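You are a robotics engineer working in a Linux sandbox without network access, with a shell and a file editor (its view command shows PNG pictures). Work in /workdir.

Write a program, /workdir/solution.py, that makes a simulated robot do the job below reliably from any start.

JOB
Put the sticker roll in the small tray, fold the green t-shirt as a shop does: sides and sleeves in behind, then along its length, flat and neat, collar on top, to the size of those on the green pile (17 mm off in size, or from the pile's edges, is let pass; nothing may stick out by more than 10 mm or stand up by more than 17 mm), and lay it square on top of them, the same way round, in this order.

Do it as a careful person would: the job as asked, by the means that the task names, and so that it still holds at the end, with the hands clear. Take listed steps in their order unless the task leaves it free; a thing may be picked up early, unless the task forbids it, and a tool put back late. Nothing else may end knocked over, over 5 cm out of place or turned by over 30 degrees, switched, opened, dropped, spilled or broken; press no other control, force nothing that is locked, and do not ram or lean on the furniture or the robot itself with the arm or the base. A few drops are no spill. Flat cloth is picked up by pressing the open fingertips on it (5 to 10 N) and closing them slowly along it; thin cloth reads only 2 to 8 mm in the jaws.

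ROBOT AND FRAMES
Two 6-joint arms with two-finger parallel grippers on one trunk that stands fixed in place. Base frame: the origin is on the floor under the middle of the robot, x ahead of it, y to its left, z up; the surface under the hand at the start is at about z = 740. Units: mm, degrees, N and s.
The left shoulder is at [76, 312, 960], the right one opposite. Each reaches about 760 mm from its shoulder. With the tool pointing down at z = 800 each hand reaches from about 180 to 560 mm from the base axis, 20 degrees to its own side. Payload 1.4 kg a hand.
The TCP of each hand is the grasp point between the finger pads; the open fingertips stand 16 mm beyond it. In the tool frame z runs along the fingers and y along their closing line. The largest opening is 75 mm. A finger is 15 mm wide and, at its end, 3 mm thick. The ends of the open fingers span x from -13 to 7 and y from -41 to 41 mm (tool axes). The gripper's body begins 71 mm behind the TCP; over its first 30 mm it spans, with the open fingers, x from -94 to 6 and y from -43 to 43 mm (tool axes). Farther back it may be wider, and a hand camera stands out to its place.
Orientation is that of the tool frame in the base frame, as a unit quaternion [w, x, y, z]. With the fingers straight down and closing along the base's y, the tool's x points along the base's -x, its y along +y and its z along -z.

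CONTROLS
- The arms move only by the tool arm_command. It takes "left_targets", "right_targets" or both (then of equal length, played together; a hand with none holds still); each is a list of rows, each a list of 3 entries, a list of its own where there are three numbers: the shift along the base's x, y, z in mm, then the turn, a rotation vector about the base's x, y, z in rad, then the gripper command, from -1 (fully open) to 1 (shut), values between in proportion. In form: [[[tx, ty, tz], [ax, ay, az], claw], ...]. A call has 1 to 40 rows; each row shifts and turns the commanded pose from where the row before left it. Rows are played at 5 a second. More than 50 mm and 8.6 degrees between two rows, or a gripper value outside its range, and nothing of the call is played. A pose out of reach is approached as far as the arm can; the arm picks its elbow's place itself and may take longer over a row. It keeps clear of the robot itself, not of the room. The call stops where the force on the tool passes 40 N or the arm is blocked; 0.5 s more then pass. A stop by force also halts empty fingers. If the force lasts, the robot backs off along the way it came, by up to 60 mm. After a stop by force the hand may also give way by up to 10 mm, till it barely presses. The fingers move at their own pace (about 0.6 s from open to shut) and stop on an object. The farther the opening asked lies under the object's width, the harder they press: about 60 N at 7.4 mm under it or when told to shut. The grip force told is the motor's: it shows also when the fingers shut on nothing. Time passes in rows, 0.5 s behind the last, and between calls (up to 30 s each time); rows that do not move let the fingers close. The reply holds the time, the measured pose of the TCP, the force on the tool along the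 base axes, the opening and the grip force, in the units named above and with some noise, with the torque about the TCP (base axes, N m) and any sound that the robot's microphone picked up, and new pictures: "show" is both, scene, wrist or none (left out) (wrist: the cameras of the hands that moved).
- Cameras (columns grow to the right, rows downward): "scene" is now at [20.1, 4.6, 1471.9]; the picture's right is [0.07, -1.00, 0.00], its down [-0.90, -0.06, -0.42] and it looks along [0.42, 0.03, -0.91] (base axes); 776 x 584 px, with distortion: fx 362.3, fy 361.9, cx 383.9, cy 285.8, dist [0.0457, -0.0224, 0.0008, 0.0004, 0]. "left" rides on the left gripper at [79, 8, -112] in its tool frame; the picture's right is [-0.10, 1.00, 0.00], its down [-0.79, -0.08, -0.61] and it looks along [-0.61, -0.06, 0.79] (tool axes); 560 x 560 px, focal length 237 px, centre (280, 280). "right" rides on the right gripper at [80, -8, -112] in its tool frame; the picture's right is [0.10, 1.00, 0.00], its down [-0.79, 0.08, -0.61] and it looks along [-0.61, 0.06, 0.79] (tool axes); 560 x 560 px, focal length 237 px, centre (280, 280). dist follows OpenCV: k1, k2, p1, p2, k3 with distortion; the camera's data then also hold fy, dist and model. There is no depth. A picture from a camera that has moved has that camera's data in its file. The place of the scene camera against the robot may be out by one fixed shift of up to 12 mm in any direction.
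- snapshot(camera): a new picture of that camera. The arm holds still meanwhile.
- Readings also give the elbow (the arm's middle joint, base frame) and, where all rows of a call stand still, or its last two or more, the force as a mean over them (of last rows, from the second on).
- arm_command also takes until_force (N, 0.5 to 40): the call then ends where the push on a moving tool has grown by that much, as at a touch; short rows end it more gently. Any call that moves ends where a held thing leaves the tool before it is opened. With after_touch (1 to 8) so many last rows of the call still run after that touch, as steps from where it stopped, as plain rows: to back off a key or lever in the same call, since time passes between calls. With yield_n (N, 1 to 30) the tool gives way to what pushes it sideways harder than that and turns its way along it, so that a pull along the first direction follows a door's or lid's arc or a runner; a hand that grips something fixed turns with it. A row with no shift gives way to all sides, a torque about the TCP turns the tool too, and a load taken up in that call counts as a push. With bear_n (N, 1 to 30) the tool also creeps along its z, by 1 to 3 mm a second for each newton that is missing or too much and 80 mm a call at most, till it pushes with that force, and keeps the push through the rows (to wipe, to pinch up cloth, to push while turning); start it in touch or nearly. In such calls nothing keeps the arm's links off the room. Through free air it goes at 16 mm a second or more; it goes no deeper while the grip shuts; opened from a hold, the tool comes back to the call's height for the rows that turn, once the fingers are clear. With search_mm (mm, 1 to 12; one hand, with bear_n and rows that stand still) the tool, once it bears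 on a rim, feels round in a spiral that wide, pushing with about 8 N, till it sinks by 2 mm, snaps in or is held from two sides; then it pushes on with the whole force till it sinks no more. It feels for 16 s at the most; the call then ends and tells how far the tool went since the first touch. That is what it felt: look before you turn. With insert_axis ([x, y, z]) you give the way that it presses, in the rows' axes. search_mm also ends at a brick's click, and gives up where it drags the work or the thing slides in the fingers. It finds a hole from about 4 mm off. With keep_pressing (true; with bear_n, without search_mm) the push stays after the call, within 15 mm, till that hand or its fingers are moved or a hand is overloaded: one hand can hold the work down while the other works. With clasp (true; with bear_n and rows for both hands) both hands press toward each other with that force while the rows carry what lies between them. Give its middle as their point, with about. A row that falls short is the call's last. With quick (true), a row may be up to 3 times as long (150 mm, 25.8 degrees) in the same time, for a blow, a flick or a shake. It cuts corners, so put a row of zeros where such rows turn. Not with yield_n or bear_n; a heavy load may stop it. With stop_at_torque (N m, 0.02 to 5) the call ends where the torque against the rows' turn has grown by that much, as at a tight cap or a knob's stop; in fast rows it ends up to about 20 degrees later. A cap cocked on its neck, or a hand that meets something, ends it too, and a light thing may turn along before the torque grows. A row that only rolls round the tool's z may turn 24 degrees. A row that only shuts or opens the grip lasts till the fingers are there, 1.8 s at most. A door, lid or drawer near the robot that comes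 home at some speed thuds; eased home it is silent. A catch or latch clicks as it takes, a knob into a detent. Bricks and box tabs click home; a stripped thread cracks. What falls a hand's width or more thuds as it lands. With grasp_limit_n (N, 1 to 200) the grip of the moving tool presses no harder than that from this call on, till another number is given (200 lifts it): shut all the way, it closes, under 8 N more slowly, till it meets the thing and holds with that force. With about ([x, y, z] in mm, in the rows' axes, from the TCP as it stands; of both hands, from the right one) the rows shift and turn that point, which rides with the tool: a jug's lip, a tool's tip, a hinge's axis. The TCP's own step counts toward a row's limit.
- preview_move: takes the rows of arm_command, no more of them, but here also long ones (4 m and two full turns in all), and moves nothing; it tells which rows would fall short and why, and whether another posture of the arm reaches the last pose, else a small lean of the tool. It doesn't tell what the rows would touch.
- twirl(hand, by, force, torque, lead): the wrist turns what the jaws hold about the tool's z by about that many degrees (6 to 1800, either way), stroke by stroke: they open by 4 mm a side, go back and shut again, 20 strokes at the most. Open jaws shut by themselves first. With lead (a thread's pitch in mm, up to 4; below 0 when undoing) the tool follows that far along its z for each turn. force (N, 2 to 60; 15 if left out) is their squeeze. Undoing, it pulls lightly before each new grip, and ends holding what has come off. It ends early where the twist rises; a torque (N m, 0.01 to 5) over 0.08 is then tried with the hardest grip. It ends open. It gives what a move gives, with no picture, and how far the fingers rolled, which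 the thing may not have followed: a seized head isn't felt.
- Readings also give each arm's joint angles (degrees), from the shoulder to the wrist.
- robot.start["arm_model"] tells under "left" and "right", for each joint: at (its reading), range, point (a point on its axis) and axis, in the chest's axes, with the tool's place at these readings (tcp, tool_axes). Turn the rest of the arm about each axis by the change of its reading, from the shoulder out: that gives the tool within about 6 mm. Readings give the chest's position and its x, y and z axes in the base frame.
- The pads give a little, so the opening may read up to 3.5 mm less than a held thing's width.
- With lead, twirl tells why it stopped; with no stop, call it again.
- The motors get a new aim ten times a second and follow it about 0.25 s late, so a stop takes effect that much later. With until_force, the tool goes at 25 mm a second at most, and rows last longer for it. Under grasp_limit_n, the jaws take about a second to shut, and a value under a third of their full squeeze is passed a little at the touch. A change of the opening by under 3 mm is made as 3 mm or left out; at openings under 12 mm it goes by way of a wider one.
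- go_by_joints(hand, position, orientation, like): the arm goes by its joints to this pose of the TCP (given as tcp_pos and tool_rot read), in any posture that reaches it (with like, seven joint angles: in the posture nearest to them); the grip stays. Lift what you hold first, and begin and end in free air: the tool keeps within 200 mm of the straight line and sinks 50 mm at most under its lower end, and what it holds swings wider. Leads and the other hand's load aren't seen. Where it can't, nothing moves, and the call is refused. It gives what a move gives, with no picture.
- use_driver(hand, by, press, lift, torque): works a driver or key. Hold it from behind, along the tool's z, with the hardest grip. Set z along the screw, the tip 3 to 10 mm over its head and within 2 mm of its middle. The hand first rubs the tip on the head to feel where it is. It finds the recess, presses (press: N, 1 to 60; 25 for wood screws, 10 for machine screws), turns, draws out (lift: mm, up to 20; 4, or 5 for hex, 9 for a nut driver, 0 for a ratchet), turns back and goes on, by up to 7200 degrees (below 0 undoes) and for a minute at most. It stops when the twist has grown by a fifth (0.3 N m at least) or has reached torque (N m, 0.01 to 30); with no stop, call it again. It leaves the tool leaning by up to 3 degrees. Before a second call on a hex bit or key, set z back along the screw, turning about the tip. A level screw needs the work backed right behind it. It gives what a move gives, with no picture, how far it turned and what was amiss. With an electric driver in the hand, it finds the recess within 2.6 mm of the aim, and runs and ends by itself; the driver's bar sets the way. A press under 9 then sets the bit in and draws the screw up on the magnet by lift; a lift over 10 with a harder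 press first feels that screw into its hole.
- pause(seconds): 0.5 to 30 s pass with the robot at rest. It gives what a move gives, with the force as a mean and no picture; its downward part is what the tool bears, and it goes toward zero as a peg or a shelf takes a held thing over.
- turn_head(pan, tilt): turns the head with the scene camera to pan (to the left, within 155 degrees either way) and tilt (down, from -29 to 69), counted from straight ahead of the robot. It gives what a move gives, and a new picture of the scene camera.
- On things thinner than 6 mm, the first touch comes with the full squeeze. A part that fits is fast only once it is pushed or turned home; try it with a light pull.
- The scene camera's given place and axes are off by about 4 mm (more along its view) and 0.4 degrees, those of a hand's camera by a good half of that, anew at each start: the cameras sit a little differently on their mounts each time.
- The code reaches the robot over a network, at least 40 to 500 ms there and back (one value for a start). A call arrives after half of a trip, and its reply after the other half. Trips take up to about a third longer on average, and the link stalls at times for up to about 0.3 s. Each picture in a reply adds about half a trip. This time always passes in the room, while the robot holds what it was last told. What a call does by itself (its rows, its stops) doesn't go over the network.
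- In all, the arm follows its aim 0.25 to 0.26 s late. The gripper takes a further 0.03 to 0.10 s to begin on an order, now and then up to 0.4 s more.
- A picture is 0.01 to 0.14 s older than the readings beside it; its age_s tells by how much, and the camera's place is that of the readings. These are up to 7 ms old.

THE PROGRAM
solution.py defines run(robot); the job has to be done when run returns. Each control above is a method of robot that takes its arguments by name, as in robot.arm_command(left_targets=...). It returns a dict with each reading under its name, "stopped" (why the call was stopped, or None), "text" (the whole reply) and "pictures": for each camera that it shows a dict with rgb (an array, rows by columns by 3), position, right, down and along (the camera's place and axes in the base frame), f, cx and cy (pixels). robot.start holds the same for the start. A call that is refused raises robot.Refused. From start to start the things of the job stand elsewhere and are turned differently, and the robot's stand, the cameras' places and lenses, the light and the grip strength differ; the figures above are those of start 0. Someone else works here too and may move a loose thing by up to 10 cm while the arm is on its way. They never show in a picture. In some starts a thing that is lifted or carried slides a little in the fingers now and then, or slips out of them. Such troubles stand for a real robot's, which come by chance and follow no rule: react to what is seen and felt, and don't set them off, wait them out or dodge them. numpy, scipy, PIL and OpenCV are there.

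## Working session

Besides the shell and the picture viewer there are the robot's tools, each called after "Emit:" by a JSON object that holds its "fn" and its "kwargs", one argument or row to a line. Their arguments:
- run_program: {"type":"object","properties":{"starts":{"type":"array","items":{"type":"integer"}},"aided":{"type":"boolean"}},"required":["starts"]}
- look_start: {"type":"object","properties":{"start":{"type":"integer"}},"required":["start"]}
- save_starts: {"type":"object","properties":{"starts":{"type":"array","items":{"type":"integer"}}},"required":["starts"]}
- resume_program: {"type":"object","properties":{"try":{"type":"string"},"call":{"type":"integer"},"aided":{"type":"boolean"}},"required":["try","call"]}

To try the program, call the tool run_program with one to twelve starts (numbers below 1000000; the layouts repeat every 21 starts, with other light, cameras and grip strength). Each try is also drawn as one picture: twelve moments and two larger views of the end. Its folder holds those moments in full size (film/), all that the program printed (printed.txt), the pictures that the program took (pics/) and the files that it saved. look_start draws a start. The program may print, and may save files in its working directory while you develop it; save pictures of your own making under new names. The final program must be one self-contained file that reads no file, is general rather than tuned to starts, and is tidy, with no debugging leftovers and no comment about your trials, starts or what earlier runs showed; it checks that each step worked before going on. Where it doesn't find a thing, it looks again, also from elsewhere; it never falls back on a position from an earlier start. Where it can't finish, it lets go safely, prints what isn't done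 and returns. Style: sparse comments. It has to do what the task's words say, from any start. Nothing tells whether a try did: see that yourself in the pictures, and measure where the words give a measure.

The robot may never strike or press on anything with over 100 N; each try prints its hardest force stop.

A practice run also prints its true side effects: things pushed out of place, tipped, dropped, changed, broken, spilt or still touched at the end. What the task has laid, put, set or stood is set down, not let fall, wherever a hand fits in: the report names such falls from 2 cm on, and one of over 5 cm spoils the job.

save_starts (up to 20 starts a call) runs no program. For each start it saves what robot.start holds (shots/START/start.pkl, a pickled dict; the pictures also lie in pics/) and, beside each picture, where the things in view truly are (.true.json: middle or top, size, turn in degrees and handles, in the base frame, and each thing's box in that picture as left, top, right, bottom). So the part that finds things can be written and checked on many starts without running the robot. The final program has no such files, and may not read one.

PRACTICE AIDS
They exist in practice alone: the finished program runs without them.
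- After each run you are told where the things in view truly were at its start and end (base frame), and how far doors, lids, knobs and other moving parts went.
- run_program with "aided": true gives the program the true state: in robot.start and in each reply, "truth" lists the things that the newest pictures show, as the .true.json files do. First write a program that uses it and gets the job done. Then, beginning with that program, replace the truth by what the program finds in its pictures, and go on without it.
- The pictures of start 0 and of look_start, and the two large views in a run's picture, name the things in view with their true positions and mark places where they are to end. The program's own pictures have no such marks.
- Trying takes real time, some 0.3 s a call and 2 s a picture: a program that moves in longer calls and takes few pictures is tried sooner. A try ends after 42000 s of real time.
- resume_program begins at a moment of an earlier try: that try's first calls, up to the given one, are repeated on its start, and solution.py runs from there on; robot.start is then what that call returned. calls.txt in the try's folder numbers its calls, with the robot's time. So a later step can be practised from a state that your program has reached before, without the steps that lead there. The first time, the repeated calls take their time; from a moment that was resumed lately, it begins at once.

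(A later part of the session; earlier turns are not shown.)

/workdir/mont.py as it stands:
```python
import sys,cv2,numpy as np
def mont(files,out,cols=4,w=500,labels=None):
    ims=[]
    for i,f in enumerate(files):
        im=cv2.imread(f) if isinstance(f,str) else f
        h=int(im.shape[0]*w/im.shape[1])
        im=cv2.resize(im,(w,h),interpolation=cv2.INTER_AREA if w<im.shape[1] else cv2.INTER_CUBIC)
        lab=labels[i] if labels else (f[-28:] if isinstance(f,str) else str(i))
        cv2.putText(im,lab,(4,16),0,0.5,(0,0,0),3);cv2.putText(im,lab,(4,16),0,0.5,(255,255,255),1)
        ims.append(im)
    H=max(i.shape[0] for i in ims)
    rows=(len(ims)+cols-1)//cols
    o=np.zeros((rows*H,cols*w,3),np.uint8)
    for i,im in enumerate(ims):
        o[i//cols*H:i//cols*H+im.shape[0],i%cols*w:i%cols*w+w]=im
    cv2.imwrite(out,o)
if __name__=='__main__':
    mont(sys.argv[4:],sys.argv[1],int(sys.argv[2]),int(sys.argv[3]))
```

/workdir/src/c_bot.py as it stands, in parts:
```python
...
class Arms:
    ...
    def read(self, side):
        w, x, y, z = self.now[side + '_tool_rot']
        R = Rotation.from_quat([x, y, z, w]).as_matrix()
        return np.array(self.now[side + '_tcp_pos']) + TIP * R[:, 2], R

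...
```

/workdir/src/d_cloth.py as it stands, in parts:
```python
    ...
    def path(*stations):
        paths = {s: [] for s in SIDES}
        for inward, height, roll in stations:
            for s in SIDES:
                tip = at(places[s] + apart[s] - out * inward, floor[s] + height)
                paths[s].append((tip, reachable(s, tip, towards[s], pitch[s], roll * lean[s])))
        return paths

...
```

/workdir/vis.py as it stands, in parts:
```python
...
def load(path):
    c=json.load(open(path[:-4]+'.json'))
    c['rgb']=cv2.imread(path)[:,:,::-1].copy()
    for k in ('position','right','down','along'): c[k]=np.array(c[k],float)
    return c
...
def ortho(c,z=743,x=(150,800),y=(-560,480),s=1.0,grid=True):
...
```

Emit:
{"fn": "run_program", "kwargs": {
  "starts": [0,1,2,3,4,5,6,7,8,9,10,11],
  "aided": true
}}

```text
start 0: the program ran to its end; ended at 134 s after 46 calls; force stops 0; side effects: none; picture: runs/007_start0/film.png
truly, at the start (base frame, mm): sticker roll middle [529.0, 326.0, 754.0], turned 89.0 degrees; green t-shirt middle [449.0, 51.0, 742.0], its own corners (two of the hem, then the upper outer ends) [[615.0, 283.0, 742.0], [282.0, 283.0, 742.0], [196.0, -63.0, 743.0], [701.0, -63.0, 743.0]], the middle of its top edge [448.0, -151.0, 742.0], 100% lying open; folded green t-shirt middle [395.0, -293.0, 771.0], turned -88.0 degrees; folded green t-shirt middle [396.0, -287.0, 750.0], turned -91.0 degrees; small tray middle [611.0, -279.0, 751.0], turned 167.0 degrees
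truly, at the end (base frame, mm): sticker roll middle [529.0, 326.0, 754.0], turned 89.0 degrees; prize dish top [611.0, -279.0, 744.0], turned 167.0 degrees; green t-shirt middle [433.0, -286.0, 796.0], its own corners (two of the hem, then the upper outer ends) [[462.0, -262.0, 785.0], [465.0, -346.0, 783.0], [518.0, -354.0, 742.0], [519.0, -269.0, 753.0]], the middle of its top edge [513.0, -288.0, 750.0], 27% lying open; folded green t-shirt middle [395.0, -293.0, 771.0], turned -88.0 degrees; folded green t-shirt middle [396.0, -287.0, 750.0], turned -91.0 degrees; small tray middle [611.0, -279.0, 751.0], turned 167.0 degrees

start 1: the program ran to its end; ended at 107 s after 48 calls; force stops 0; side effects: none; picture: runs/007_start1/film.png
truly, at the start (base frame, mm): sticker roll middle [339.0, 261.0, 754.0], turned 170.0 degrees; prize dish top [627.0, -376.0, 744.0], turned -180.0 degrees; green t-shirt middle [427.0, -12.0, 742.0], its own corners (two of the hem, then the upper outer ends) [[577.0, 231.0, 742.0], [245.0, 208.0, 742.0], [184.0, -144.0, 743.0], [687.0, -109.0, 743.0]], the middle of its top edge [442.0, -214.0, 742.0], 100% lying open; folded green t-shirt middle [424.0, -375.0, 771.0], turned -83.0 degrees; folded green t-shirt middle [424.0, -367.0, 750.0], turned -86.0 degrees; small tray middle [627.0, -376.0, 751.0], turned -180.0 degrees
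truly, at the end (base frame, mm): sticker roll middle [339.0, 261.0, 754.0], turned 170.0 degrees; prize dish top [627.0, -376.0, 744.0], turned -180.0 degrees; green t-shirt middle [449.0, -370.0, 802.0], its own corners (two of the hem, then the upper outer ends) [[474.0, -325.0, 791.0], [490.0, -429.0, 785.0], [527.0, -412.0, 784.0], [535.0, -351.0, 782.0]], the middle of its top edge [540.0, -354.0, 782.0], 26% lying open; folded green t-shirt middle [424.0, -375.0, 771.0], turned -83.0 degrees; folded green t-shirt middle [424.0, -367.0, 750.0], turned -86.0 degrees

start 2: the program ran to its end; ended at 34 s after 16 calls; force stops 0; side effects: prize tee is still touched; picture: runs/007_start2/film.png
truly, at the start (base frame, mm): sticker roll middle [323.0, 312.0, 754.0], turned 46.0 degrees; prize dish top [631.0, -318.0, 744.0], turned -166.0 degrees; green t-shirt middle [405.0, 5.0, 742.0], its own corners (two of the hem, then the upper outer ends) [[525.0, 264.0, 742.0], [198.0, 202.0, 742.0], [179.0, -155.0, 743.0], [675.0, -60.0, 743.0]], the middle of its top edge [443.0, -194.0, 742.0], 100% lying open; folded green t-shirt middle [423.0, -343.0, 771.0], turned -85.0 degrees; folded green t-shirt middle [421.0, -342.0, 750.0], turned -88.0 degrees
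truly, at the end (base frame, mm): sticker roll middle [323.0, 312.0, 754.0], turned 46.0 degrees; prize dish top [631.0, -318.0, 744.0], turned -166.0 degrees; green t-shirt middle [379.0, 4.0, 746.0], its own corners (two of the hem, then the upper outer ends) [[463.0, 258.0, 742.0], [247.0, 209.0, 741.0], [419.0, -91.0, 741.0], [621.0, -63.0, 742.0]], the middle of its top edge [390.0, -198.0, 742.0], 78% lying open; folded green t-shirt middle [421.0, -342.0, 750.0], turned -88.0 degrees; folded green t-shirt middle [423.0, -343.0, 771.0], turned -85.0 degrees; small tray middle [631.0, -318.0, 751.0], turned -166.0 degrees
failed ['a'] the shirt's print does not show

start 3: the program ran to its end; ended at 4 s after 2 calls; force stops 0; side effects: none; picture: runs/007_start3/film.png
truly, at the start (base frame, mm): sticker roll middle [402.0, 421.0, 754.0], turned 55.0 degrees; prize dish top [621.0, -303.0, 744.0], turned 170.0 degrees; green t-shirt middle [415.0, 85.0, 742.0], its own corners (two of the hem, then the upper outer ends) [[553.0, 335.0, 742.0], [222.0, 295.0, 742.0], [178.0, -59.0, 743.0], [679.0, 1.0, 743.0]], the middle of its top edge [439.0, -116.0, 742.0], 100% lying open; folded green t-shirt middle [406.0, -259.0, 771.0], turned -86.0 degrees; folded green t-shirt middle [405.0, -256.0, 750.0], turned -89.0 degrees; small tray middle [621.0, -303.0, 751.0], turned 170.0 degrees
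truly, at the end (base frame, mm): sticker roll middle [402.0, 421.0, 754.0], turned 55.0 degrees; prize dish top [621.0, -303.0, 744.0], turned 170.0 degrees; green t-shirt middle [415.0, 85.0, 742.0], its own corners (two of the hem, then the upper outer ends) [[553.0, 335.0, 742.0], [222.0, 295.0, 742.0], [178.0, -59.0, 743.0], [679.0, 1.0, 743.0]], the middle of its top edge [439.0, -116.0, 742.0], 100% lying open; folded green t-shirt middle [406.0, -259.0, 771.0], turned -86.0 degrees; folded green t-shirt middle [405.0, -256.0, 750.0], turned -89.0 degrees
failed [''] the shirt's print does not show

start 4: the program ran to its end; ended at 98 s after 46 calls; force stops 0; side effects: none; picture: runs/007_start4/film.png
truly, at the start (base frame, mm): sticker roll middle [425.0, 365.0, 754.0], turned 29.0 degrees; prize dish top [601.0, -327.0, 744.0], turned 173.0 degrees; green t-shirt middle [439.0, 47.0, 742.0], its own corners (two of the hem, then the upper outer ends) [[610.0, 276.0, 742.0], [277.0, 282.0, 742.0], [185.0, -63.0, 743.0], [690.0, -72.0, 743.0]], the middle of its top edge [436.0, -156.0, 742.0], 100% lying open; folded green t-shirt middle [386.0, -316.0, 771.0], turned -77.0 degrees; folded green t-shirt middle [384.0, -309.0, 750.0], turned -80.0 degrees; small tray middle [601.0, -327.0, 751.0], turned 173.0 degrees
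truly, at the end (base frame, mm): sticker roll middle [425.0, 365.0, 754.0], turned 29.0 degrees; prize dish top [601.0, -327.0, 744.0], turned 173.0 degrees; green t-shirt middle [420.0, -312.0, 797.0], its own corners (two of the hem, then the upper outer ends) [[437.0, -261.0, 783.0], [470.0, -299.0, 784.0], [513.0, -325.0, 764.0], [487.0, -208.0, 742.0]], the middle of its top edge [509.0, -361.0, 778.0], 27% lying open; folded green t-shirt middle [385.0, -316.0, 771.0], turned -77.0 degrees; folded green t-shirt middle [384.0, -309.0, 750.0], turned -80.0 degrees; small tray middle [601.0, -327.0, 751.0], turned 173.0 degrees

start 5: the program ran to its end; ended at 131 s after 48 calls; force stops 0; side effects: none; picture: runs/007_start5/film.png
truly, at the start (base frame, mm): sticker roll middle [315.0, 269.0, 754.0], turned -128.0 degrees; prize dish top [649.0, -321.0, 744.0], turned -179.0 degrees; green t-shirt middle [435.0, 8.0, 742.0], its own corners (two of the hem, then the upper outer ends) [[566.0, 261.0, 742.0], [237.0, 214.0, 742.0], [201.0, -141.0, 743.0], [701.0, -70.0, 743.0]], the middle of its top edge [463.0, -193.0, 742.0], 100% lying open; folded green t-shirt middle [443.0, -347.0, 771.0], turned -85.0 degrees; folded green t-shirt middle [441.0, -345.0, 750.0], turned -88.0 degrees; small tray middle [649.0, -321.0, 751.0], turned -179.0 degrees
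truly, at the end (base frame, mm): sticker roll middle [315.0, 269.0, 754.0], turned -128.0 degrees; prize dish top [649.0, -321.0, 744.0], turned -179.0 degrees; green t-shirt middle [457.0, -338.0, 799.0], its own corners (two of the hem, then the upper outer ends) [[522.0, -313.0, 787.0], [497.0, -371.0, 783.0], [570.0, -357.0, 771.0], [541.0, -257.0, 783.0]], the middle of its top edge [560.0, -365.0, 786.0], 27% lying open; folded green t-shirt middle [443.0, -347.0, 771.0], turned -85.0 degrees; folded green t-shirt middle [441.0, -345.0, 750.0], turned -88.0 degrees

start 6: the program ran to its end; ended at 4 s after 2 calls; force stops 0; side effects: none; picture: runs/007_start6/film.png
truly, at the start (base frame, mm): sticker roll middle [437.0, 368.0, 754.0], turned -34.0 degrees; prize dish top [658.0, -340.0, 744.0], turned -178.0 degrees; green t-shirt middle [444.0, 15.0, 742.0], its own corners (two of the hem, then the upper outer ends) [[584.0, 264.0, 742.0], [253.0, 228.0, 742.0], [206.0, -126.0, 743.0], [707.0, -71.0, 743.0]], the middle of its top edge [466.0, -186.0, 742.0], 100% lying open; folded green t-shirt middle [451.0, -349.0, 771.0], turned -84.0 degrees; folded green t-shirt middle [451.0, -344.0, 750.0], turned -86.0 degrees
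truly, at the end (base frame, mm): sticker roll middle [437.0, 368.0, 754.0], turned -34.0 degrees; prize dish top [658.0, -340.0, 744.0], turned -178.0 degrees; green t-shirt middle [444.0, 15.0, 742.0], its own corners (two of the hem, then the upper outer ends) [[584.0, 264.0, 742.0], [253.0, 228.0, 742.0], [206.0, -126.0, 743.0], [707.0, -71.0, 743.0]], the middle of its top edge [466.0, -186.0, 742.0], 100% lying open; folded green t-shirt middle [451.0, -349.0, 771.0], turned -84.0 degrees; folded green t-shirt middle [451.0, -344.0, 750.0], turned -86.0 degrees
failed [''] the shirt's print does not show

start 7: the program ran to its end; ended at 55 s after 24 calls; force stops 0; side effects: prize tee is still touched; picture: runs/007_start7/film.png
truly, at the start (base frame, mm): sticker roll middle [441.0, 458.0, 754.0], turned 69.0 degrees; prize dish top [636.0, -193.0, 744.0], turned -175.0 degrees; green t-shirt middle [416.0, 119.0, 742.0], its own corners (two of the hem, then the upper outer ends) [[547.0, 372.0, 742.0], [217.0, 324.0, 742.0], [183.0, -31.0, 743.0], [682.0, 42.0, 743.0]], the middle of its top edge [445.0, -82.0, 742.0], 100% lying open; folded green t-shirt middle [423.0, -240.0, 771.0], turned -70.0 degrees; folded green t-shirt middle [421.0, -232.0, 750.0], turned -72.0 degrees; small tray middle [636.0, -193.0, 751.0], turned -175.0 degrees
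truly, at the end (base frame, mm): sticker roll middle [441.0, 458.0, 754.0], turned 69.0 degrees; prize dish top [636.0, -193.0, 744.0], turned -175.0 degrees; green t-shirt middle [397.0, 125.0, 746.0], its own corners (two of the hem, then the upper outer ends) [[452.0, 377.0, 750.0], [297.0, 337.0, 741.0], [412.0, 14.0, 741.0], [628.0, 62.0, 742.0]], the middle of its top edge [411.0, -74.0, 742.0], 73% lying open; folded green t-shirt middle [421.0, -232.0, 750.0], turned -72.0 degrees; folded green t-shirt middle [423.0, -240.0, 771.0], turned -70.0 degrees; small tray middle [636.0, -193.0, 751.0], turned -175.0 degrees
failed ['b'] missed

start 8: the program ran to its end; ended at 92 s after 37 calls; force stops 0; side effects: none; picture: runs/007_start8/film.png
truly, at the start (base frame, mm): sticker roll middle [394.0, 363.0, 754.0], turned -121.0 degrees; prize dish top [657.0, -303.0, 744.0], turned -180.0 degrees; green t-shirt middle [455.0, 59.0, 742.0], its own corners (two of the hem, then the upper outer ends) [[603.0, 303.0, 742.0], [271.0, 277.0, 742.0], [212.0, -75.0, 743.0], [715.0, -36.0, 743.0]], the middle of its top edge [470.0, -143.0, 742.0], 100% lying open; folded green t-shirt middle [450.0, -291.0, 771.0], turned -91.0 degrees; folded green t-shirt middle [448.0, -290.0, 750.0], turned -94.0 degrees; small tray middle [657.0, -303.0, 751.0], turned -180.0 degrees
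truly, at the end (base frame, mm): sticker roll middle [394.0, 363.0, 754.0], turned -121.0 degrees; prize dish top [657.0, -303.0, 744.0], turned -180.0 degrees; green t-shirt middle [414.0, 62.0, 748.0], its own corners (two of the hem, then the upper outer ends) [[449.0, 289.0, 742.0], [345.0, 281.0, 741.0], [453.0, -47.0, 741.0], [423.0, -55.0, 745.0]], the middle of its top edge [438.0, -123.0, 742.0], 55% lying open; folded green t-shirt middle [448.0, -290.0, 750.0], turned -94.0 degrees; folded green t-shirt middle [450.0, -291.0, 771.0], turned -91.0 degrees
failed ['c'] missed

start 9: the program ran to its end; ended at 4 s after 2 calls; force stops 0; side effects: none; picture: runs/007_start9/film.png
truly, at the start (base frame, mm): sticker roll middle [525.0, 240.0, 754.0], turned -62.0 degrees; prize dish top [646.0, -423.0, 744.0], turned -176.0 degrees; green t-shirt middle [422.0, -74.0, 742.0], its own corners (two of the hem, then the upper outer ends) [[554.0, 179.0, 742.0], [224.0, 132.0, 742.0], [188.0, -223.0, 743.0], [688.0, -152.0, 743.0]], the middle of its top edge [450.0, -275.0, 742.0], 100% lying open; folded green t-shirt middle [437.0, -443.0, 771.0], turned -81.0 degrees; folded green t-shirt middle [437.0, -437.0, 750.0], turned -84.0 degrees; footstool leg middle [567.0, 572.0, 619.0], turned -176.0 degrees; small tray middle [646.0, -423.0, 751.0], turned -176.0 degrees
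truly, at the end (base frame, mm): sticker roll middle [525.0, 240.0, 754.0], turned -62.0 degrees; prize dish top [646.0, -423.0, 744.0], turned -176.0 degrees; green t-shirt middle [422.0, -74.0, 742.0], its own corners (two of the hem, then the upper outer ends) [[554.0, 179.0, 742.0], [224.0, 132.0, 742.0], [188.0, -223.0, 743.0], [688.0, -152.0, 743.0]], the middle of its top edge [450.0, -275.0, 742.0], 100% lying open; folded green t-shirt middle [437.0, -443.0, 771.0], turned -81.0 degrees; folded green t-shirt middle [437.0, -437.0, 750.0], turned -84.0 degrees
failed [''] the shirt's print does not show

start 10: the program ran to its end; ended at 111 s after 47 calls; force stops 0; side effects: none; picture: runs/007_start10/film.png
truly, at the start (base frame, mm): sticker roll middle [374.0, 333.0, 754.0], turned -78.0 degrees; prize dish top [632.0, -282.0, 744.0], turned -170.0 degrees; green t-shirt middle [417.0, 49.0, 742.0], its own corners (two of the hem, then the upper outer ends) [[546.0, 304.0, 742.0], [217.0, 252.0, 742.0], [186.0, -104.0, 743.0], [685.0, -25.0, 743.0]], the middle of its top edge [449.0, -151.0, 742.0], 100% lying open; folded green t-shirt middle [428.0, -297.0, 771.0], turned -84.0 degrees; folded green t-shirt middle [426.0, -295.0, 750.0], turned -87.0 degrees; small tray middle [632.0, -282.0, 751.0], turned -170.0 degrees
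truly, at the end (base frame, mm): sticker roll middle [374.0, 333.0, 754.0], turned -78.0 degrees; prize dish top [632.0, -282.0, 744.0], turned -170.0 degrees; green t-shirt middle [471.0, -306.0, 797.0], its own corners (two of the hem, then the upper outer ends) [[543.0, -223.0, 770.0], [472.0, -340.0, 783.0], [560.0, -323.0, 745.0], [545.0, -211.0, 741.0]], the middle of its top edge [552.0, -371.0, 780.0], 26% lying open; folded green t-shirt middle [427.0, -298.0, 771.0], turned -84.0 degrees; folded green t-shirt middle [426.0, -295.0, 750.0], turned -87.0 degrees

start 11: the program ran to its end; ended at 121 s after 49 calls; force stops 0; side effects: none; picture: runs/007_start11/film.png
truly, at the start (base frame, mm): sticker roll middle [457.0, 261.0, 754.0], turned -150.0 degrees; prize dish top [637.0, -403.0, 744.0], turned 180.0 degrees; green t-shirt middle [438.0, -67.0, 742.0], its own corners (two of the hem, then the upper outer ends) [[587.0, 177.0, 742.0], [255.0, 152.0, 742.0], [195.0, -200.0, 743.0], [698.0, -162.0, 743.0]], the middle of its top edge [453.0, -269.0, 742.0], 100% lying open; folded green t-shirt middle [423.0, -410.0, 771.0], turned -95.0 degrees; folded green t-shirt middle [421.0, -412.0, 750.0], turned -98.0 degrees
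truly, at the end (base frame, mm): sticker roll middle [457.0, 261.0, 754.0], turned -150.0 degrees; prize dish top [637.0, -403.0, 744.0], turned 180.0 degrees; green t-shirt middle [450.0, -412.0, 805.0], its own corners (two of the hem, then the upper outer ends) [[491.0, -343.0, 783.0], [449.0, -420.0, 783.0], [514.0, -459.0, 782.0], [530.0, -334.0, 761.0]], the middle of its top edge [530.0, -449.0, 816.0], 23% lying open; folded green t-shirt middle [423.0, -410.0, 771.0], turned -95.0 degrees; folded green t-shirt middle [421.0, -412.0, 750.0], turned -98.0 degrees
```

```bash
cd /workdir; cat > om.py <<'E'
import sys,glob,os
from vis import *
from mont import mont
# om.py out cols w z x0 x1 y0 y1 files: top views
z,x0,x1,y0,y1=map(float,sys.argv[4:9])
fs=[f for f in sys.argv[9:] if os.path.exists(f)]
mont([ortho(load(f),z,(x0,x1),(y0,y1),1.0,False) for f in fs],sys.argv[1],int(sys.argv[2]),int(sys.argv[3]),[f.split('start')[-1][:-4] for f in fs])
E
python3 om.py pics/m.png 4 500 750 200 650 -520 380 runs/007_start{0,1,4,5,8,10,11}/map2.png runs/007_start2/map1.png runs/007_start{0,1,4,5,10,11}/map3.png  runs/007_start{3,6}/map0.png; cut -c1-230 runs/007_start1/log.txt | grep -v '^ t' | sed 's/corners.*//' 
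```

```text
1 {'open': 50, 'force': 6, 'rows': 6, 'rel_roll': 0, 'rel_z': 10, 'rel_open': 30, 'sweep': 35, 'drag': 30, 'mid_open': 60, 'mid_force': 8, 'lay_roll': 30, 'lay_z': 18, 'lay_sweep': 0, 'fold_s': 222, 'width': 184}
pile [ 419.19660592 -366.36792876  778.        ] 6.604247023826878 170.8268349847865 215.76701556058555 [{'name': 'folded green t-shirt', 'centre': [424.0, -375.0, 771.0], 'size': [189.0, 229.0, 21.0], 'yaw': -83.0, 'tilt': 0, 'fo
fold -1 {'left': array([317.8488636, 192.8203225, 743.       ]), 'right': array([ 342.66899459, -168.28148426,  743.        ])} {'left': 0, 'right': 0}
  register [ 2.5 12.4  6.3] [-0.8 -1.4  1.6] n 627 good 1.00
  register [ 5.8  9.3 -0.5] [-0.3 -2.2  3.1] n 666 good 0.97
  register [ 4.7 12.9  8. ] [-1.3 -0.8  1.3] n 550 good 0.99
  register [ 5.9 10.7 -1.4] [-0.2 -2.2  3.6] n 589 good 0.96
TRUTH top top 923.0 c [482.0, -9.0, 813.0] own [[557, 227, 742], [417, 214, 858], [441, -130, 770], [662, -114, 742]] neck [468.0, -208.0, 829.0] 
TRUTH down top 769.0 c [405.0, -15.0, 746.0] own [[530, 224, 742], [314, 208, 742], [416, -118, 741], [637, -116, 742]] neck [390.0, -218.0, 742.0] 
TRUTH free top 758.0 c [398.0, -17.0, 745.0] own [[520, 223, 742], [313, 205, 741], [414, -120, 741], [628, -118, 742]] neck [381.0, -219.0, 742.0] 
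one [np.float64(130.42876648722256), np.float64(127.13757764159553)] [np.float64(-132.49658521546283), np.float64(-128.80896357709682), np.float64(-131.89779053415472)] (np.float64(331.5290635224155), np.float64(-35.04962847110689
fold 1 {'left': array([452.53935108, 199.38256717, 743.        ]), 'right': array([ 480.66690626, -156.98538463,  743.        ])} {'left': 0, 'right': 0}
  register [-8.3 11.5  7.6] [ 1.6 -7.   2.4] n 704 good 0.93
  register [-0.1  9.9 -6.1] [ 0.5 -4.1  1.9] n 707 good 0.92
  register [-2.3 10.4  6.8] [ 2.1 -6.1  1.9] n 682 good 0.94
  register [-0.3 12.3 -5.8] [ 0.4 -4.3  1.9] n 790 good 0.91
TRUTH top top 915.0 c [324.0, -28.0, 801.0] own [[319, 195, 855], [315, 202, 742], [416, -120, 741], [362, -144, 778]] neck [328.0, -224.0, 800.0] 
TRUTH down top 770.0 c [379.0, -24.0, 749.0] own [[417, 205, 742], [315, 202, 742], [416, -120, 741], [382, -139, 746]] neck [392.0, -219.0, 742.0] 
TRUTH free top 770.0 c [381.0, -24.0, 748.0] own [[418, 203, 742], [315, 201, 742], [418, -119, 741], [384, -138, 746]] neck [398.0, -218.0, 742.0] 
strip [(-100, 100), (-99, 99), (-101, 101), (-100, 108), (-99, 115)] (np.float64(326.2020305680014), np.float64(9.430704004726802)) 436.13110541594097
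TRUTH strip top 770.0 c [381.0, -24.0, 748.0] own [[418, 203, 742], [315, 201, 742], [418, -119, 741], [384, -138, 746]] neck [398.0, -218.0, 742.0] 
length fold [384.85759353   8.12820759 747.        ] 206.36408985535542 0 end [ 337.85645719 -375.78541514  778.        ]
  register [ 7.4  5.1 -0.7] [-1.   1.2  2.7] n 1093 good 0.96
  register [5.4 5.8 2.8] [-1.5  3.7  2.7] n 930 good 0.96
TRUTH hang top 1011.0 c [337.0, -42.0, 873.0] own [[366, 11, 810], [267, 17, 772], [305, -38, 743], [337, -34, 789]] neck [342.0, -39.0, 777.0] 
TRUTH over top 1029.0 c [552.0, -352.0, 895.0] own [[504, -325, 826], [506, -431, 792], [531, -409, 783], [543, -354, 810]] neck [549.0, -350.0, 803.0] 
TRUTH half top 905.0 c [503.0, -360.0, 812.0] own [[505, -327, 783], [502, -431, 783], [532, -410, 783], [547, -361, 744]] neck [560.0, -368.0, 748.0] 
TRUTH down top 839.0 c [447.0, -371.0, 803.0] own [[472, -326, 794], [490, -429, 785], [526, -412, 785], [535, -351, 782]] neck [540.0, -355.0, 783.0] 
TRUTH free top 840.0 c [449.0, -370.0, 802.0] own [[474, -325, 791], [490, -429, 785], [527, -412, 784], [535, -351, 782]] neck [540.0, -354.0, 782.0] 
TRUTH end top 840.0 c [449.0, -370.0, 802.0] own [[474, -325, 791], [490, -429, 785], [527, -412, 784], [535, -351, 782]] neck [540.0, -354.0, 782.0] 
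```

View /workdir/pics/m.png

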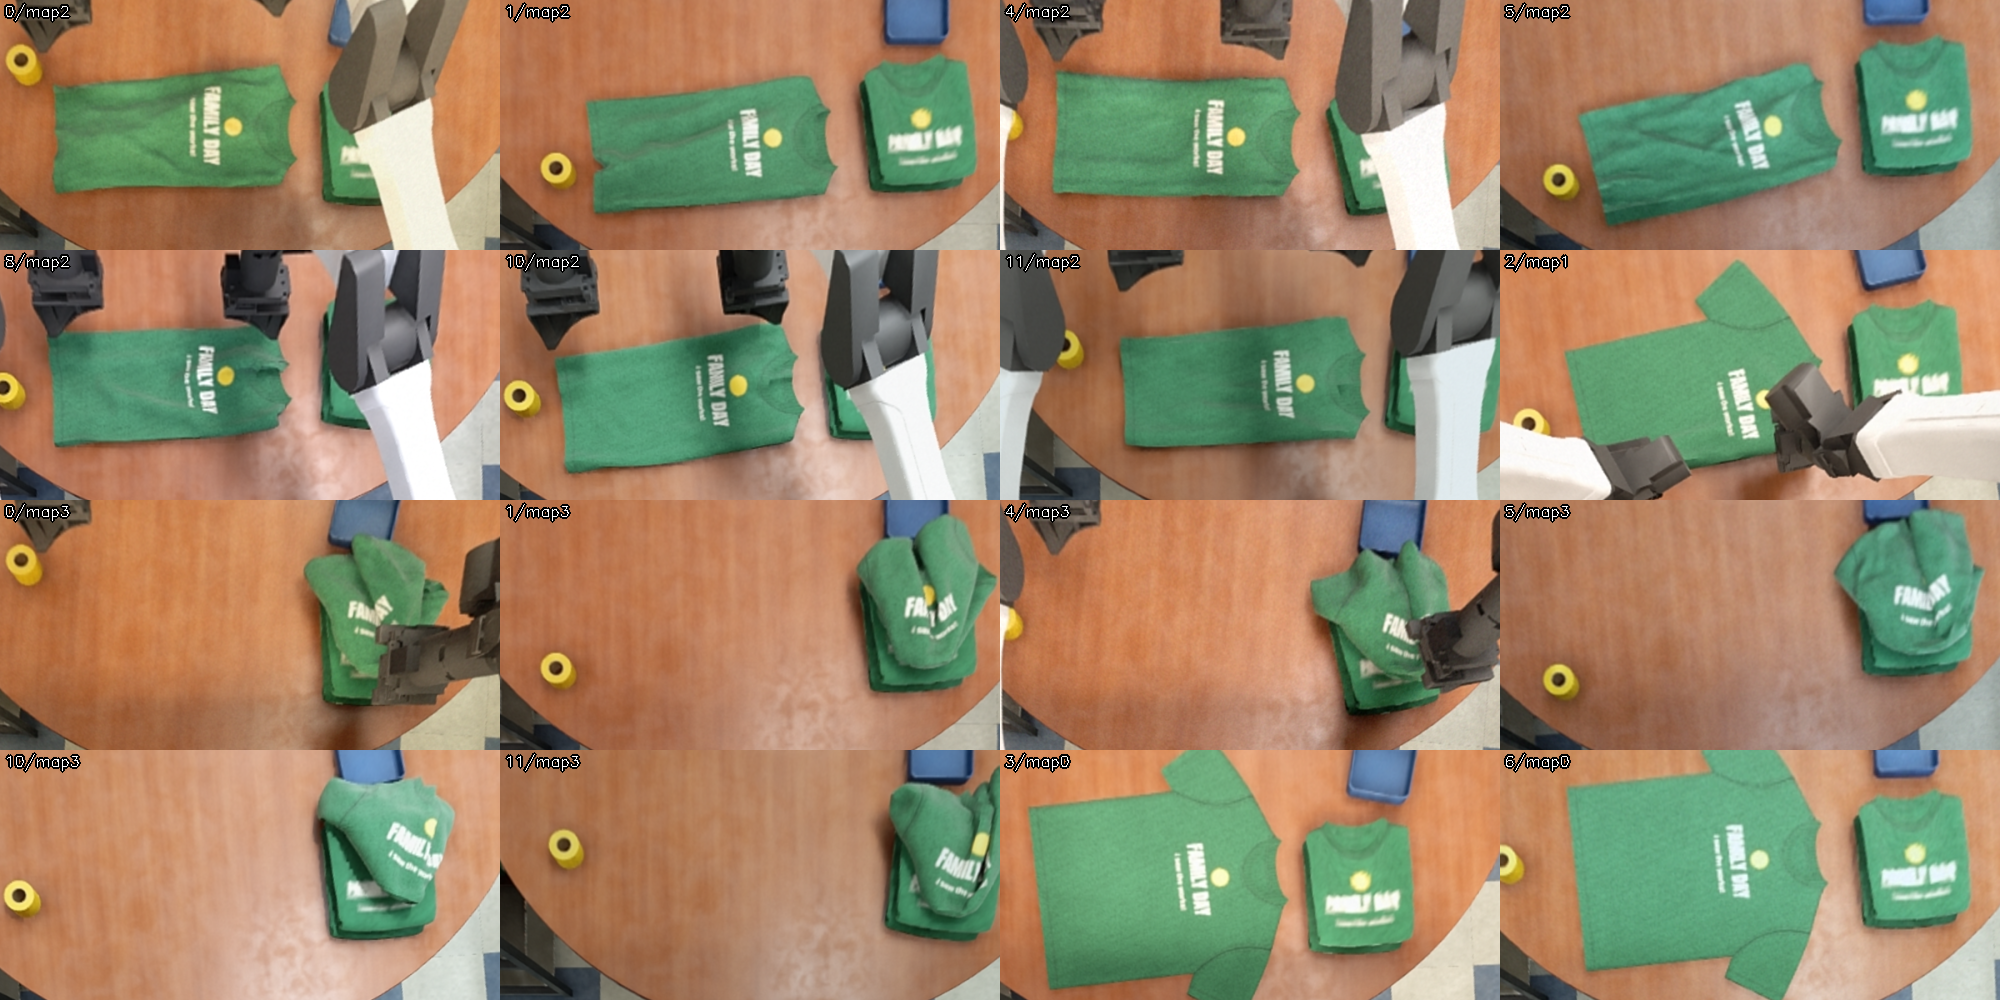

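```bash
cd /workdir; python3 mont.py pics/m.png 5 400 runs/007_start{1,4}/c_{press,pinch,lift,hang,over}_right.png runs/007_start{5,11}/c_{press,pinch,lift,hang,over}_right.png; for k in 0 1 2 4 5 7 8 10 11; do echo "== $k $(head -1 runs/007_start$k/log.txt | cut -c1-130)"; python3 - <<E
import re
L=open('runs/007_start$k/log.txt').read().split('\n')
prev=None
for i,l in enumerate(L):
    if l.startswith(' t'):
        ws=re.findall(r' w(\d+\.\d)',l)
        if prev and float(prev[0])>25 and float(ws[0])<20: print('   pinch',l[:150]); print('        ',L[i+1][:150])
        prev=ws
        if 'short' in l: print('   SHORT',l[-170:])
E
done
```

```text
== 0 0 {'open': 40, 'force': 6, 'rows': 6, 'rel_roll': 30, 'rel_z': 8, 'rel_open': 30, 'sweep': 0, 'drag': 30, 'mid_open': 75, 'mid_for
   pinch  t24.5 w182 n8 L [352, 260, 746] F[-1, 0, 8] w4.2 R [359, -102, 738] F[-2, -1, 9] w4.2  
          t26.2 w213 n2 L [354, 259, 767] F[0, 0, -2] w4.2 R [354, -106, 750] F[-1, 1, -2] w4.2  
   pinch  t66.4 w565 n8 L [493, 261, 725] F[-3, 0, 8] w2.7 R [517, -97, 729] F[-3, -1, 8] w4.2  
          t68.0 w588 n2 L [482, 260, 734] F[3, -1, -1] w2.7 R [500, -101, 732] F[5, 2, 1] w3.8  
   SHORT -4, -1, 0] w29.6  ['left hand out of reach, approached as far as the arm can: row 2 (row 2: joint 4 at its end (1 is at the shoulder); short by 21.0 mm and 0.0 degrees)']
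   pinch  t110.3 w984 n8 R [430, 95, 750] F[-2, -2, 10] w6.8  
          t112.0 w1006 n3 R [418, 83, 755] F[-4, -6, 1] w6.5  
   SHORT [0, 0, -2] w45.2  ['left hand out of reach, approached as far as the arm can: row 1 (row 1: joint 4 at its end (1 is at the shoulder); short by 16.0 mm and 0.0 degrees)']
== 1 1 {'open': 50, 'force': 6, 'rows': 6, 'rel_roll': 0, 'rel_z': 10, 'rel_open': 30, 'sweep': 35, 'drag': 30, 'mid_open': 60, 'mid_fo
   pinch  t21.8 w177 n8 L [319, 192, 748] F[-1, 0, 8] w3.3 R [346, -168, 739] F[-2, 0, 8] w4.1  
          t23.1 w200 n2 L [320, 195, 770] F[-1, -1, -2] w3.3 R [341, -172, 756] F[1, 1, -2] w4.1  
   pinch  t54.1 w506 n8 L [461, 197, 747] F[-1, -1, 8] w1.9 R [488, -154, 735] F[-3, -1, 8] w3.7  
          t55.3 w525 n2 L [437, 203, 751] F[-1, 0, 0] w1.9 R [469, -160, 740] F[1, 2, 0] w3.7  
   pinch  t83.5 w735 n8 R [391, 18, 747] F[-1, -1, 8] w4.4  
          t84.8 w750 n3 R [386, 12, 766] F[-3, -3, 0] w4.4  
== 2 2 {'open': 60, 'force': 6, 'rows': 6, 'rel_roll': 30, 'rel_z': 25, 'rel_open': 40, 'sweep': 0, 'drag': 30, 'mid_open': 75, 'mid_fo
   pinch  t22.7 w167 n8 L [280, 191, 744] F[0, -1, 9] w4.2 R [355, -166, 736] F[0, 0, 9] w3.5  
          t24.0 w190 n2 L [282, 194, 768] F[-1, 0, -2] w4.2 R [345, -171, 751] F[0, 2, -2] w3.5  
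   SHORT 2, 770] F[1, 0, 2] w3.5  ["left hand out of reach, approached as far as the arm can: row 2 (row 2: the arm would meet the robot's body; short by 3.0 mm and 0.0 degrees)"]
   SHORT 781] F[2, 1, -2] w40.5  ["left hand out of reach, approached as far as the arm can: row 1 (row 1: the arm would meet the robot's body; short by 17.0 mm and 0.0 degrees)"]
   SHORT 11] F[1, -2, -2] w40.5  ["left hand out of reach, approached as far as the arm can: row 1 (row 1: the arm would meet the robot's body; short by 33.0 mm and 0.0 degrees)"]
== 4 4 {'open': 50, 'force': 9, 'rows': 6, 'rel_roll': 30, 'rel_z': 8, 'rel_open': 30, 'sweep': 0, 'drag': 30, 'mid_open': 75, 'mid_for
   pinch  t21.1 w151 n8 L [349, 256, 740] F[-3, 0, 12] w3.5 R [345, -106, 737] F[-2, 0, 11] w4.3  
          t22.2 w170 n2 L [351, 256, 760] F[0, 0, -2] w3.5 R [345, -111, 746] F[0, 1, -2] w4.3  
   pinch  t51.8 w442 n8 L [503, 251, 736] F[-4, -1, 11] w3.9 R [495, -102, 731] F[1, 2, 11] w3.5  
          t52.9 w461 n2 L [488, 253, 739] F[6, -2, 1] w3.9 R [481, -106, 733] F[5, 4, 1] w3.5  
   SHORT 1, 0, -1] w3.5  ['right hand out of reach, approached as far as the arm can: row 12 (row 12: joint 4 at its end (1 is at the shoulder); short by 4.0 mm and 3.0 degrees)']
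   SHORT [-4, -2, 0] w3.5  ['right hand out of reach, approached as far as the arm can: row 3 (row 3: joint 4 at its end (1 is at the shoulder); short by 9.0 mm and 1.0 degrees)']
   SHORT -1, 0, -2] w30.4  ['left hand out of reach, approached as far as the arm can: row 1 (row 1: joint 4 at its end (1 is at the shoulder); short by 10.0 mm and 0.0 degrees)']
   pinch  t77.4 w682 n8 R [406, 72, 746] F[-3, -3, 9] w4.7  
          t78.7 w698 n3 R [399, 67, 753] F[-2, -1, -1] w4.7  
   SHORT -1, -1, 0] w4.7  ['right hand out of reach, approached as far as the arm can: row 2 (row 2: joint 6 at its end (1 is at the shoulder); short by 17.0 mm and 5.0 degrees)']
   SHORT 1, -1, -1] w44.5  ['left hand out of reach, approached as far as the arm can: row 1 (row 1: joint 4 at its end (1 is at the shoulder); short by 18.0 mm and 0.0 degrees)']
== 5 5 {'open': 60, 'force': 9, 'rows': 6, 'rel_roll': 0, 'rel_z': 10, 'rel_open': 30, 'sweep': 35, 'drag': 30, 'mid_open': 60, 'mid_fo
   pinch  t20.5 w102 n8 L [316, 191, 745] F[-2, 1, 11] w4.4 R [374, -169, 738] F[-2, 0, 11] w3.7  
          t22.3 w134 n2 L [319, 195, 763] F[0, -1, -3] w4.4 R [370, -171, 750] F[-1, 0, -2] w3.7  
   pinch  t65.4 w563 n8 L [442, 210, 750] F[-2, -1, 10] w2.6 R [505, -144, 735] F[-2, 1, 11] w4.4  
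          t67.4 w590 n3 L [411, 210, 754] F[5, -1, -2] w2.6 R [491, -149, 737] F[6, 3, -1] w4.4  
   pinch  t102.2 w865 n8 R [387, 5, 744] F[-2, -2, 9] w4.1  
          t104.0 w888 n3 R [381, -1, 749] F[0, -1, -1] w4.1  
== 7 7 {'open': 50, 'force': 6, 'rows': 10, 'rel_roll': 45, 'rel_z': 10, 'rel_open': 30, 'sweep': 20, 'drag': 30, 'mid_open': 60, 'mid_
   pinch  t23.5 w183 n12 L [297, 304, 748] F[-2, 0, 8] w4.1 R [353, -51, 732] F[-1, -1, 8] w3.6  
          t24.8 w205 n2 L [301, 302, 772] F[-1, -1, -2] w4.1 R [350, -59, 742] F[0, 1, -2] w3.4  
   SHORT  751] F[0, 1, 1] w3.4  ["right hand out of reach, approached as far as the arm can: row 3 (row 3: the arm would meet the robot's body; short by 12.0 mm and 1.0 degrees)"]
   SHORT  751] F[0, 0, 1] w30.4  ["right hand out of reach, approached as far as the arm can: row 1 (row 1: the arm would meet the robot's body; short by 9.0 mm and 0.0 degrees)"]
   SHORT 783] F[2, 2, -1] w30.4  ["right hand out of reach, approached as far as the arm can: row 3 (row 3: the arm would meet the robot's body; short by 6.0 mm and 0.0 degrees)"]
   SHORT 87] F[0, 0, -2] w30.4  ["right hand out of reach, approached as far as the arm can: row 1 (row 1: the arm would meet the robot's body; short by 29.0 mm and 0.0 degrees)"]
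   pinch  t54.0 w477 n12 L [430, 339, 729] F[-2, -1, 8] w3.7 R [503, -27, 722] F[-1, -1, 7] w0.0  
          t55.3 w493 n2 L [418, 338, 748] F[2, 0, 0] w3.7 R [488, -31, 725] F[5, 2, 0] w0.0  
== 8 8 {'open': 60, 'force': 6, 'rows': 10, 'rel_roll': 30, 'rel_z': 8, 'rel_open': 30, 'sweep': 0, 'drag': 30, 'mid_open': 75, 'mid_fo
   pinch  t34.0 w352 n12 L [344, 255, 741] F[-1, 0, 7] w4.5 R [374, -105, 737] F[-1, -1, 8] w3.8  
          t35.2 w377 n2 L [341, 254, 761] F[0, 0, -1] w4.5 R [367, -109, 748] F[0, 2, -2] w3.8  
   pinch  t68.6 w651 n12 L [484, 262, 730] F[-1, -1, 7] w4.5 R [514, -95, 725] F[-3, -1, 8] w3.8  
          t69.8 w669 n2 L [467, 261, 739] F[1, -1, -1] w4.2 R [494, -99, 728] F[6, 4, 1] w3.8  
   SHORT -3, -1, 0] w3.8  ['right hand out of reach, approached as far as the arm can: row 3 (row 3: joint 4 at its end (1 is at the shoulder); short by 10.0 mm and 1.0 degrees)']
   SHORT 4, 0, -1] w3.8  ['right hand out of reach, approached as far as the arm can: row 11 (row 11: joint 4 at its end (1 is at the shoulder); short by 12.0 mm and 0.0 degrees']
   SHORT 3, 1, -1] w29.7  ['right hand out of reach, approached as far as the arm can: row 1 (row 1: joint 4 at its end (1 is at the shoulder); short by 10.0 mm and 1.0 degrees)']
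   SHORT 4, 2, -1] w29.7  ['right hand out of reach, approached as far as the arm can: row 1 (row 1: joint 4 at its end (1 is at the shoulder); short by 34.0 mm and 0.0 degrees)']
   SHORT 751] F[0, 0, -1] w74.5  ["right hand out of reach, approached as far as the arm can: row 3 (row 3: the arm would meet the robot's body; short by 0.0 mm and 0.0 degrees)"]
   SHORT  752] F[1, 0, 1] w74.5  ["right hand out of reach, approached as far as the arm can: row 1 (row 1: the arm would meet the robot's body; short by 0.0 mm and 0.0 degrees)"]
   pinch  t91.3 w802 n3 R [407, 89, 783] F[0, -1, -1] w0.0  
         
== 10 10 {'open': 50, 'force': 9, 'rows': 10, 'rel_roll': 30, 'rel_z': 25, 'rel_open': 40, 'sweep': 0, 'drag': 30, 'mid_open': 75, 'mid_
   pinch  t22.6 w182 n12 L [296, 239, 745] F[-1, -1, 11] w3.5 R [356, -119, 741] F[-1, 0, 11] w4.1  
          t23.9 w205 n2 L [298, 239, 766] F[0, -2, -1] w3.5 R [349, -123, 749] F[0, 1, -2] w4.1  
   SHORT 798] F[0, 0, -2] w40.0  ["left hand out of reach, approached as far as the arm can: row 2 (row 2: the arm would meet the robot's body; short by 16.0 mm and 0.0 degrees)"]
   pinch  t59.7 w568 n12 L [441, 256, 729] F[-2, 0, 12] w3.8 R [500, -98, 733] F[1, 1, 10] w3.8  
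          t61.0 w589 n3 L [424, 253, 739] F[3, -1, -2] w3.8 R [470, -104, 735] F[5, 2, 1] w3.8  
   SHORT -1, 0, 0] w3.8  ['right hand out of reach, approached as far as the arm can: row 12 (row 12: joint 4 at its end (1 is at the shoulder); short by 5.0 mm and 3.0 degrees)']
   SHORT [-4, -2, 0] w3.8  ['right hand out of reach, approached as far as the arm can: row 4 (row 4: joint 4 at its end (1 is at the shoulder); short by 9.0 mm and 1.0 degrees)']
   SHORT -2, 0, 1] w3.8  ['right hand out of reach, approached as far as the arm can: row 13 (row 13: joint 4 at its end (1 is at the shoulder); short by 12.0 mm and 0.0 degrees']
   SHORT 3, 2, -1] w39.7  ['right hand out of reach, approached as far as the arm can: row 1 (row 1: joint 4 at its end (1 is at the shoulder); short by 31.0 mm and 0.0 degrees)']
   pinch  t87.2 w807 n12 R [391, 78, 749] F[-2, -3, 9] w3.0  
          t88.5 w823 n3 R [381, 70, 761] F[-5, -5, 2] w3.0  
== 11 11 {'open': 60, 'force': 9, 'rows': 10, 'rel_roll': 45, 'rel_z': 10, 'rel_open': 30, 'sweep': 20, 'drag': 30, 'mid_open': 60, 'mid
   pinch  t24.3 w207 n12 L [339, 124, 745] F[-1, 0, 11] w4.4 R [367, -235, 743] F[-1, 1, 11] w4.4  
          t25.7 w234 n2 L [337, 129, 757] F[0, -1, -2] w4.4 R [357, -235, 756] F[0, 1, -2] w4.4  
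   SHORT , 752] F[-1, 0, 2] w4.4  ["left hand out of reach, approached as far as the arm can: row 3 (row 3: the arm would meet the robot's body; short by 9.0 mm and 0.0 degrees)"]
   SHORT  748] F[0, 0, -3] w30.4  ["left hand out of reach, approached as far as the arm can: row 1 (row 1: the arm would meet the robot's body; short by 8.0 mm and 0.0 degrees)"]
   pinch  t60.2 w565 n12 L [478, 129, 736] F[-2, 1, 11] w3.7 R [512, -227, 732] F[-2, 1, 11] w3.5  
          t61.8 w592 n3 L [463, 132, 738] F[2, -2, 2] w3.7 R [484, -228, 735] F[3, 2, 2] w3.5  
   SHORT [2, 1, 0] w3.5  ['right hand out of reach, approached as far as the arm can: row 10 (row 10: joint 4 at its end (1 is at the shoulder); short by 10.0 mm and 0.0 degrees']
   SHORT F[4, 1, 1] w30.6  ['right hand out of reach, approached as far as the arm can: row 2 (row 2: joint 4 at its end (1 is at the shoulder); short by 6.0 mm and 0.0 degrees)']
   pinch  t95.6 w898 n12 R [412, -48, 753] F[-2, -3, 10] w3.5  
          t97.1 w914 n3 R [402, -53, 764] F[-2, -2, -1] w3.5  
```

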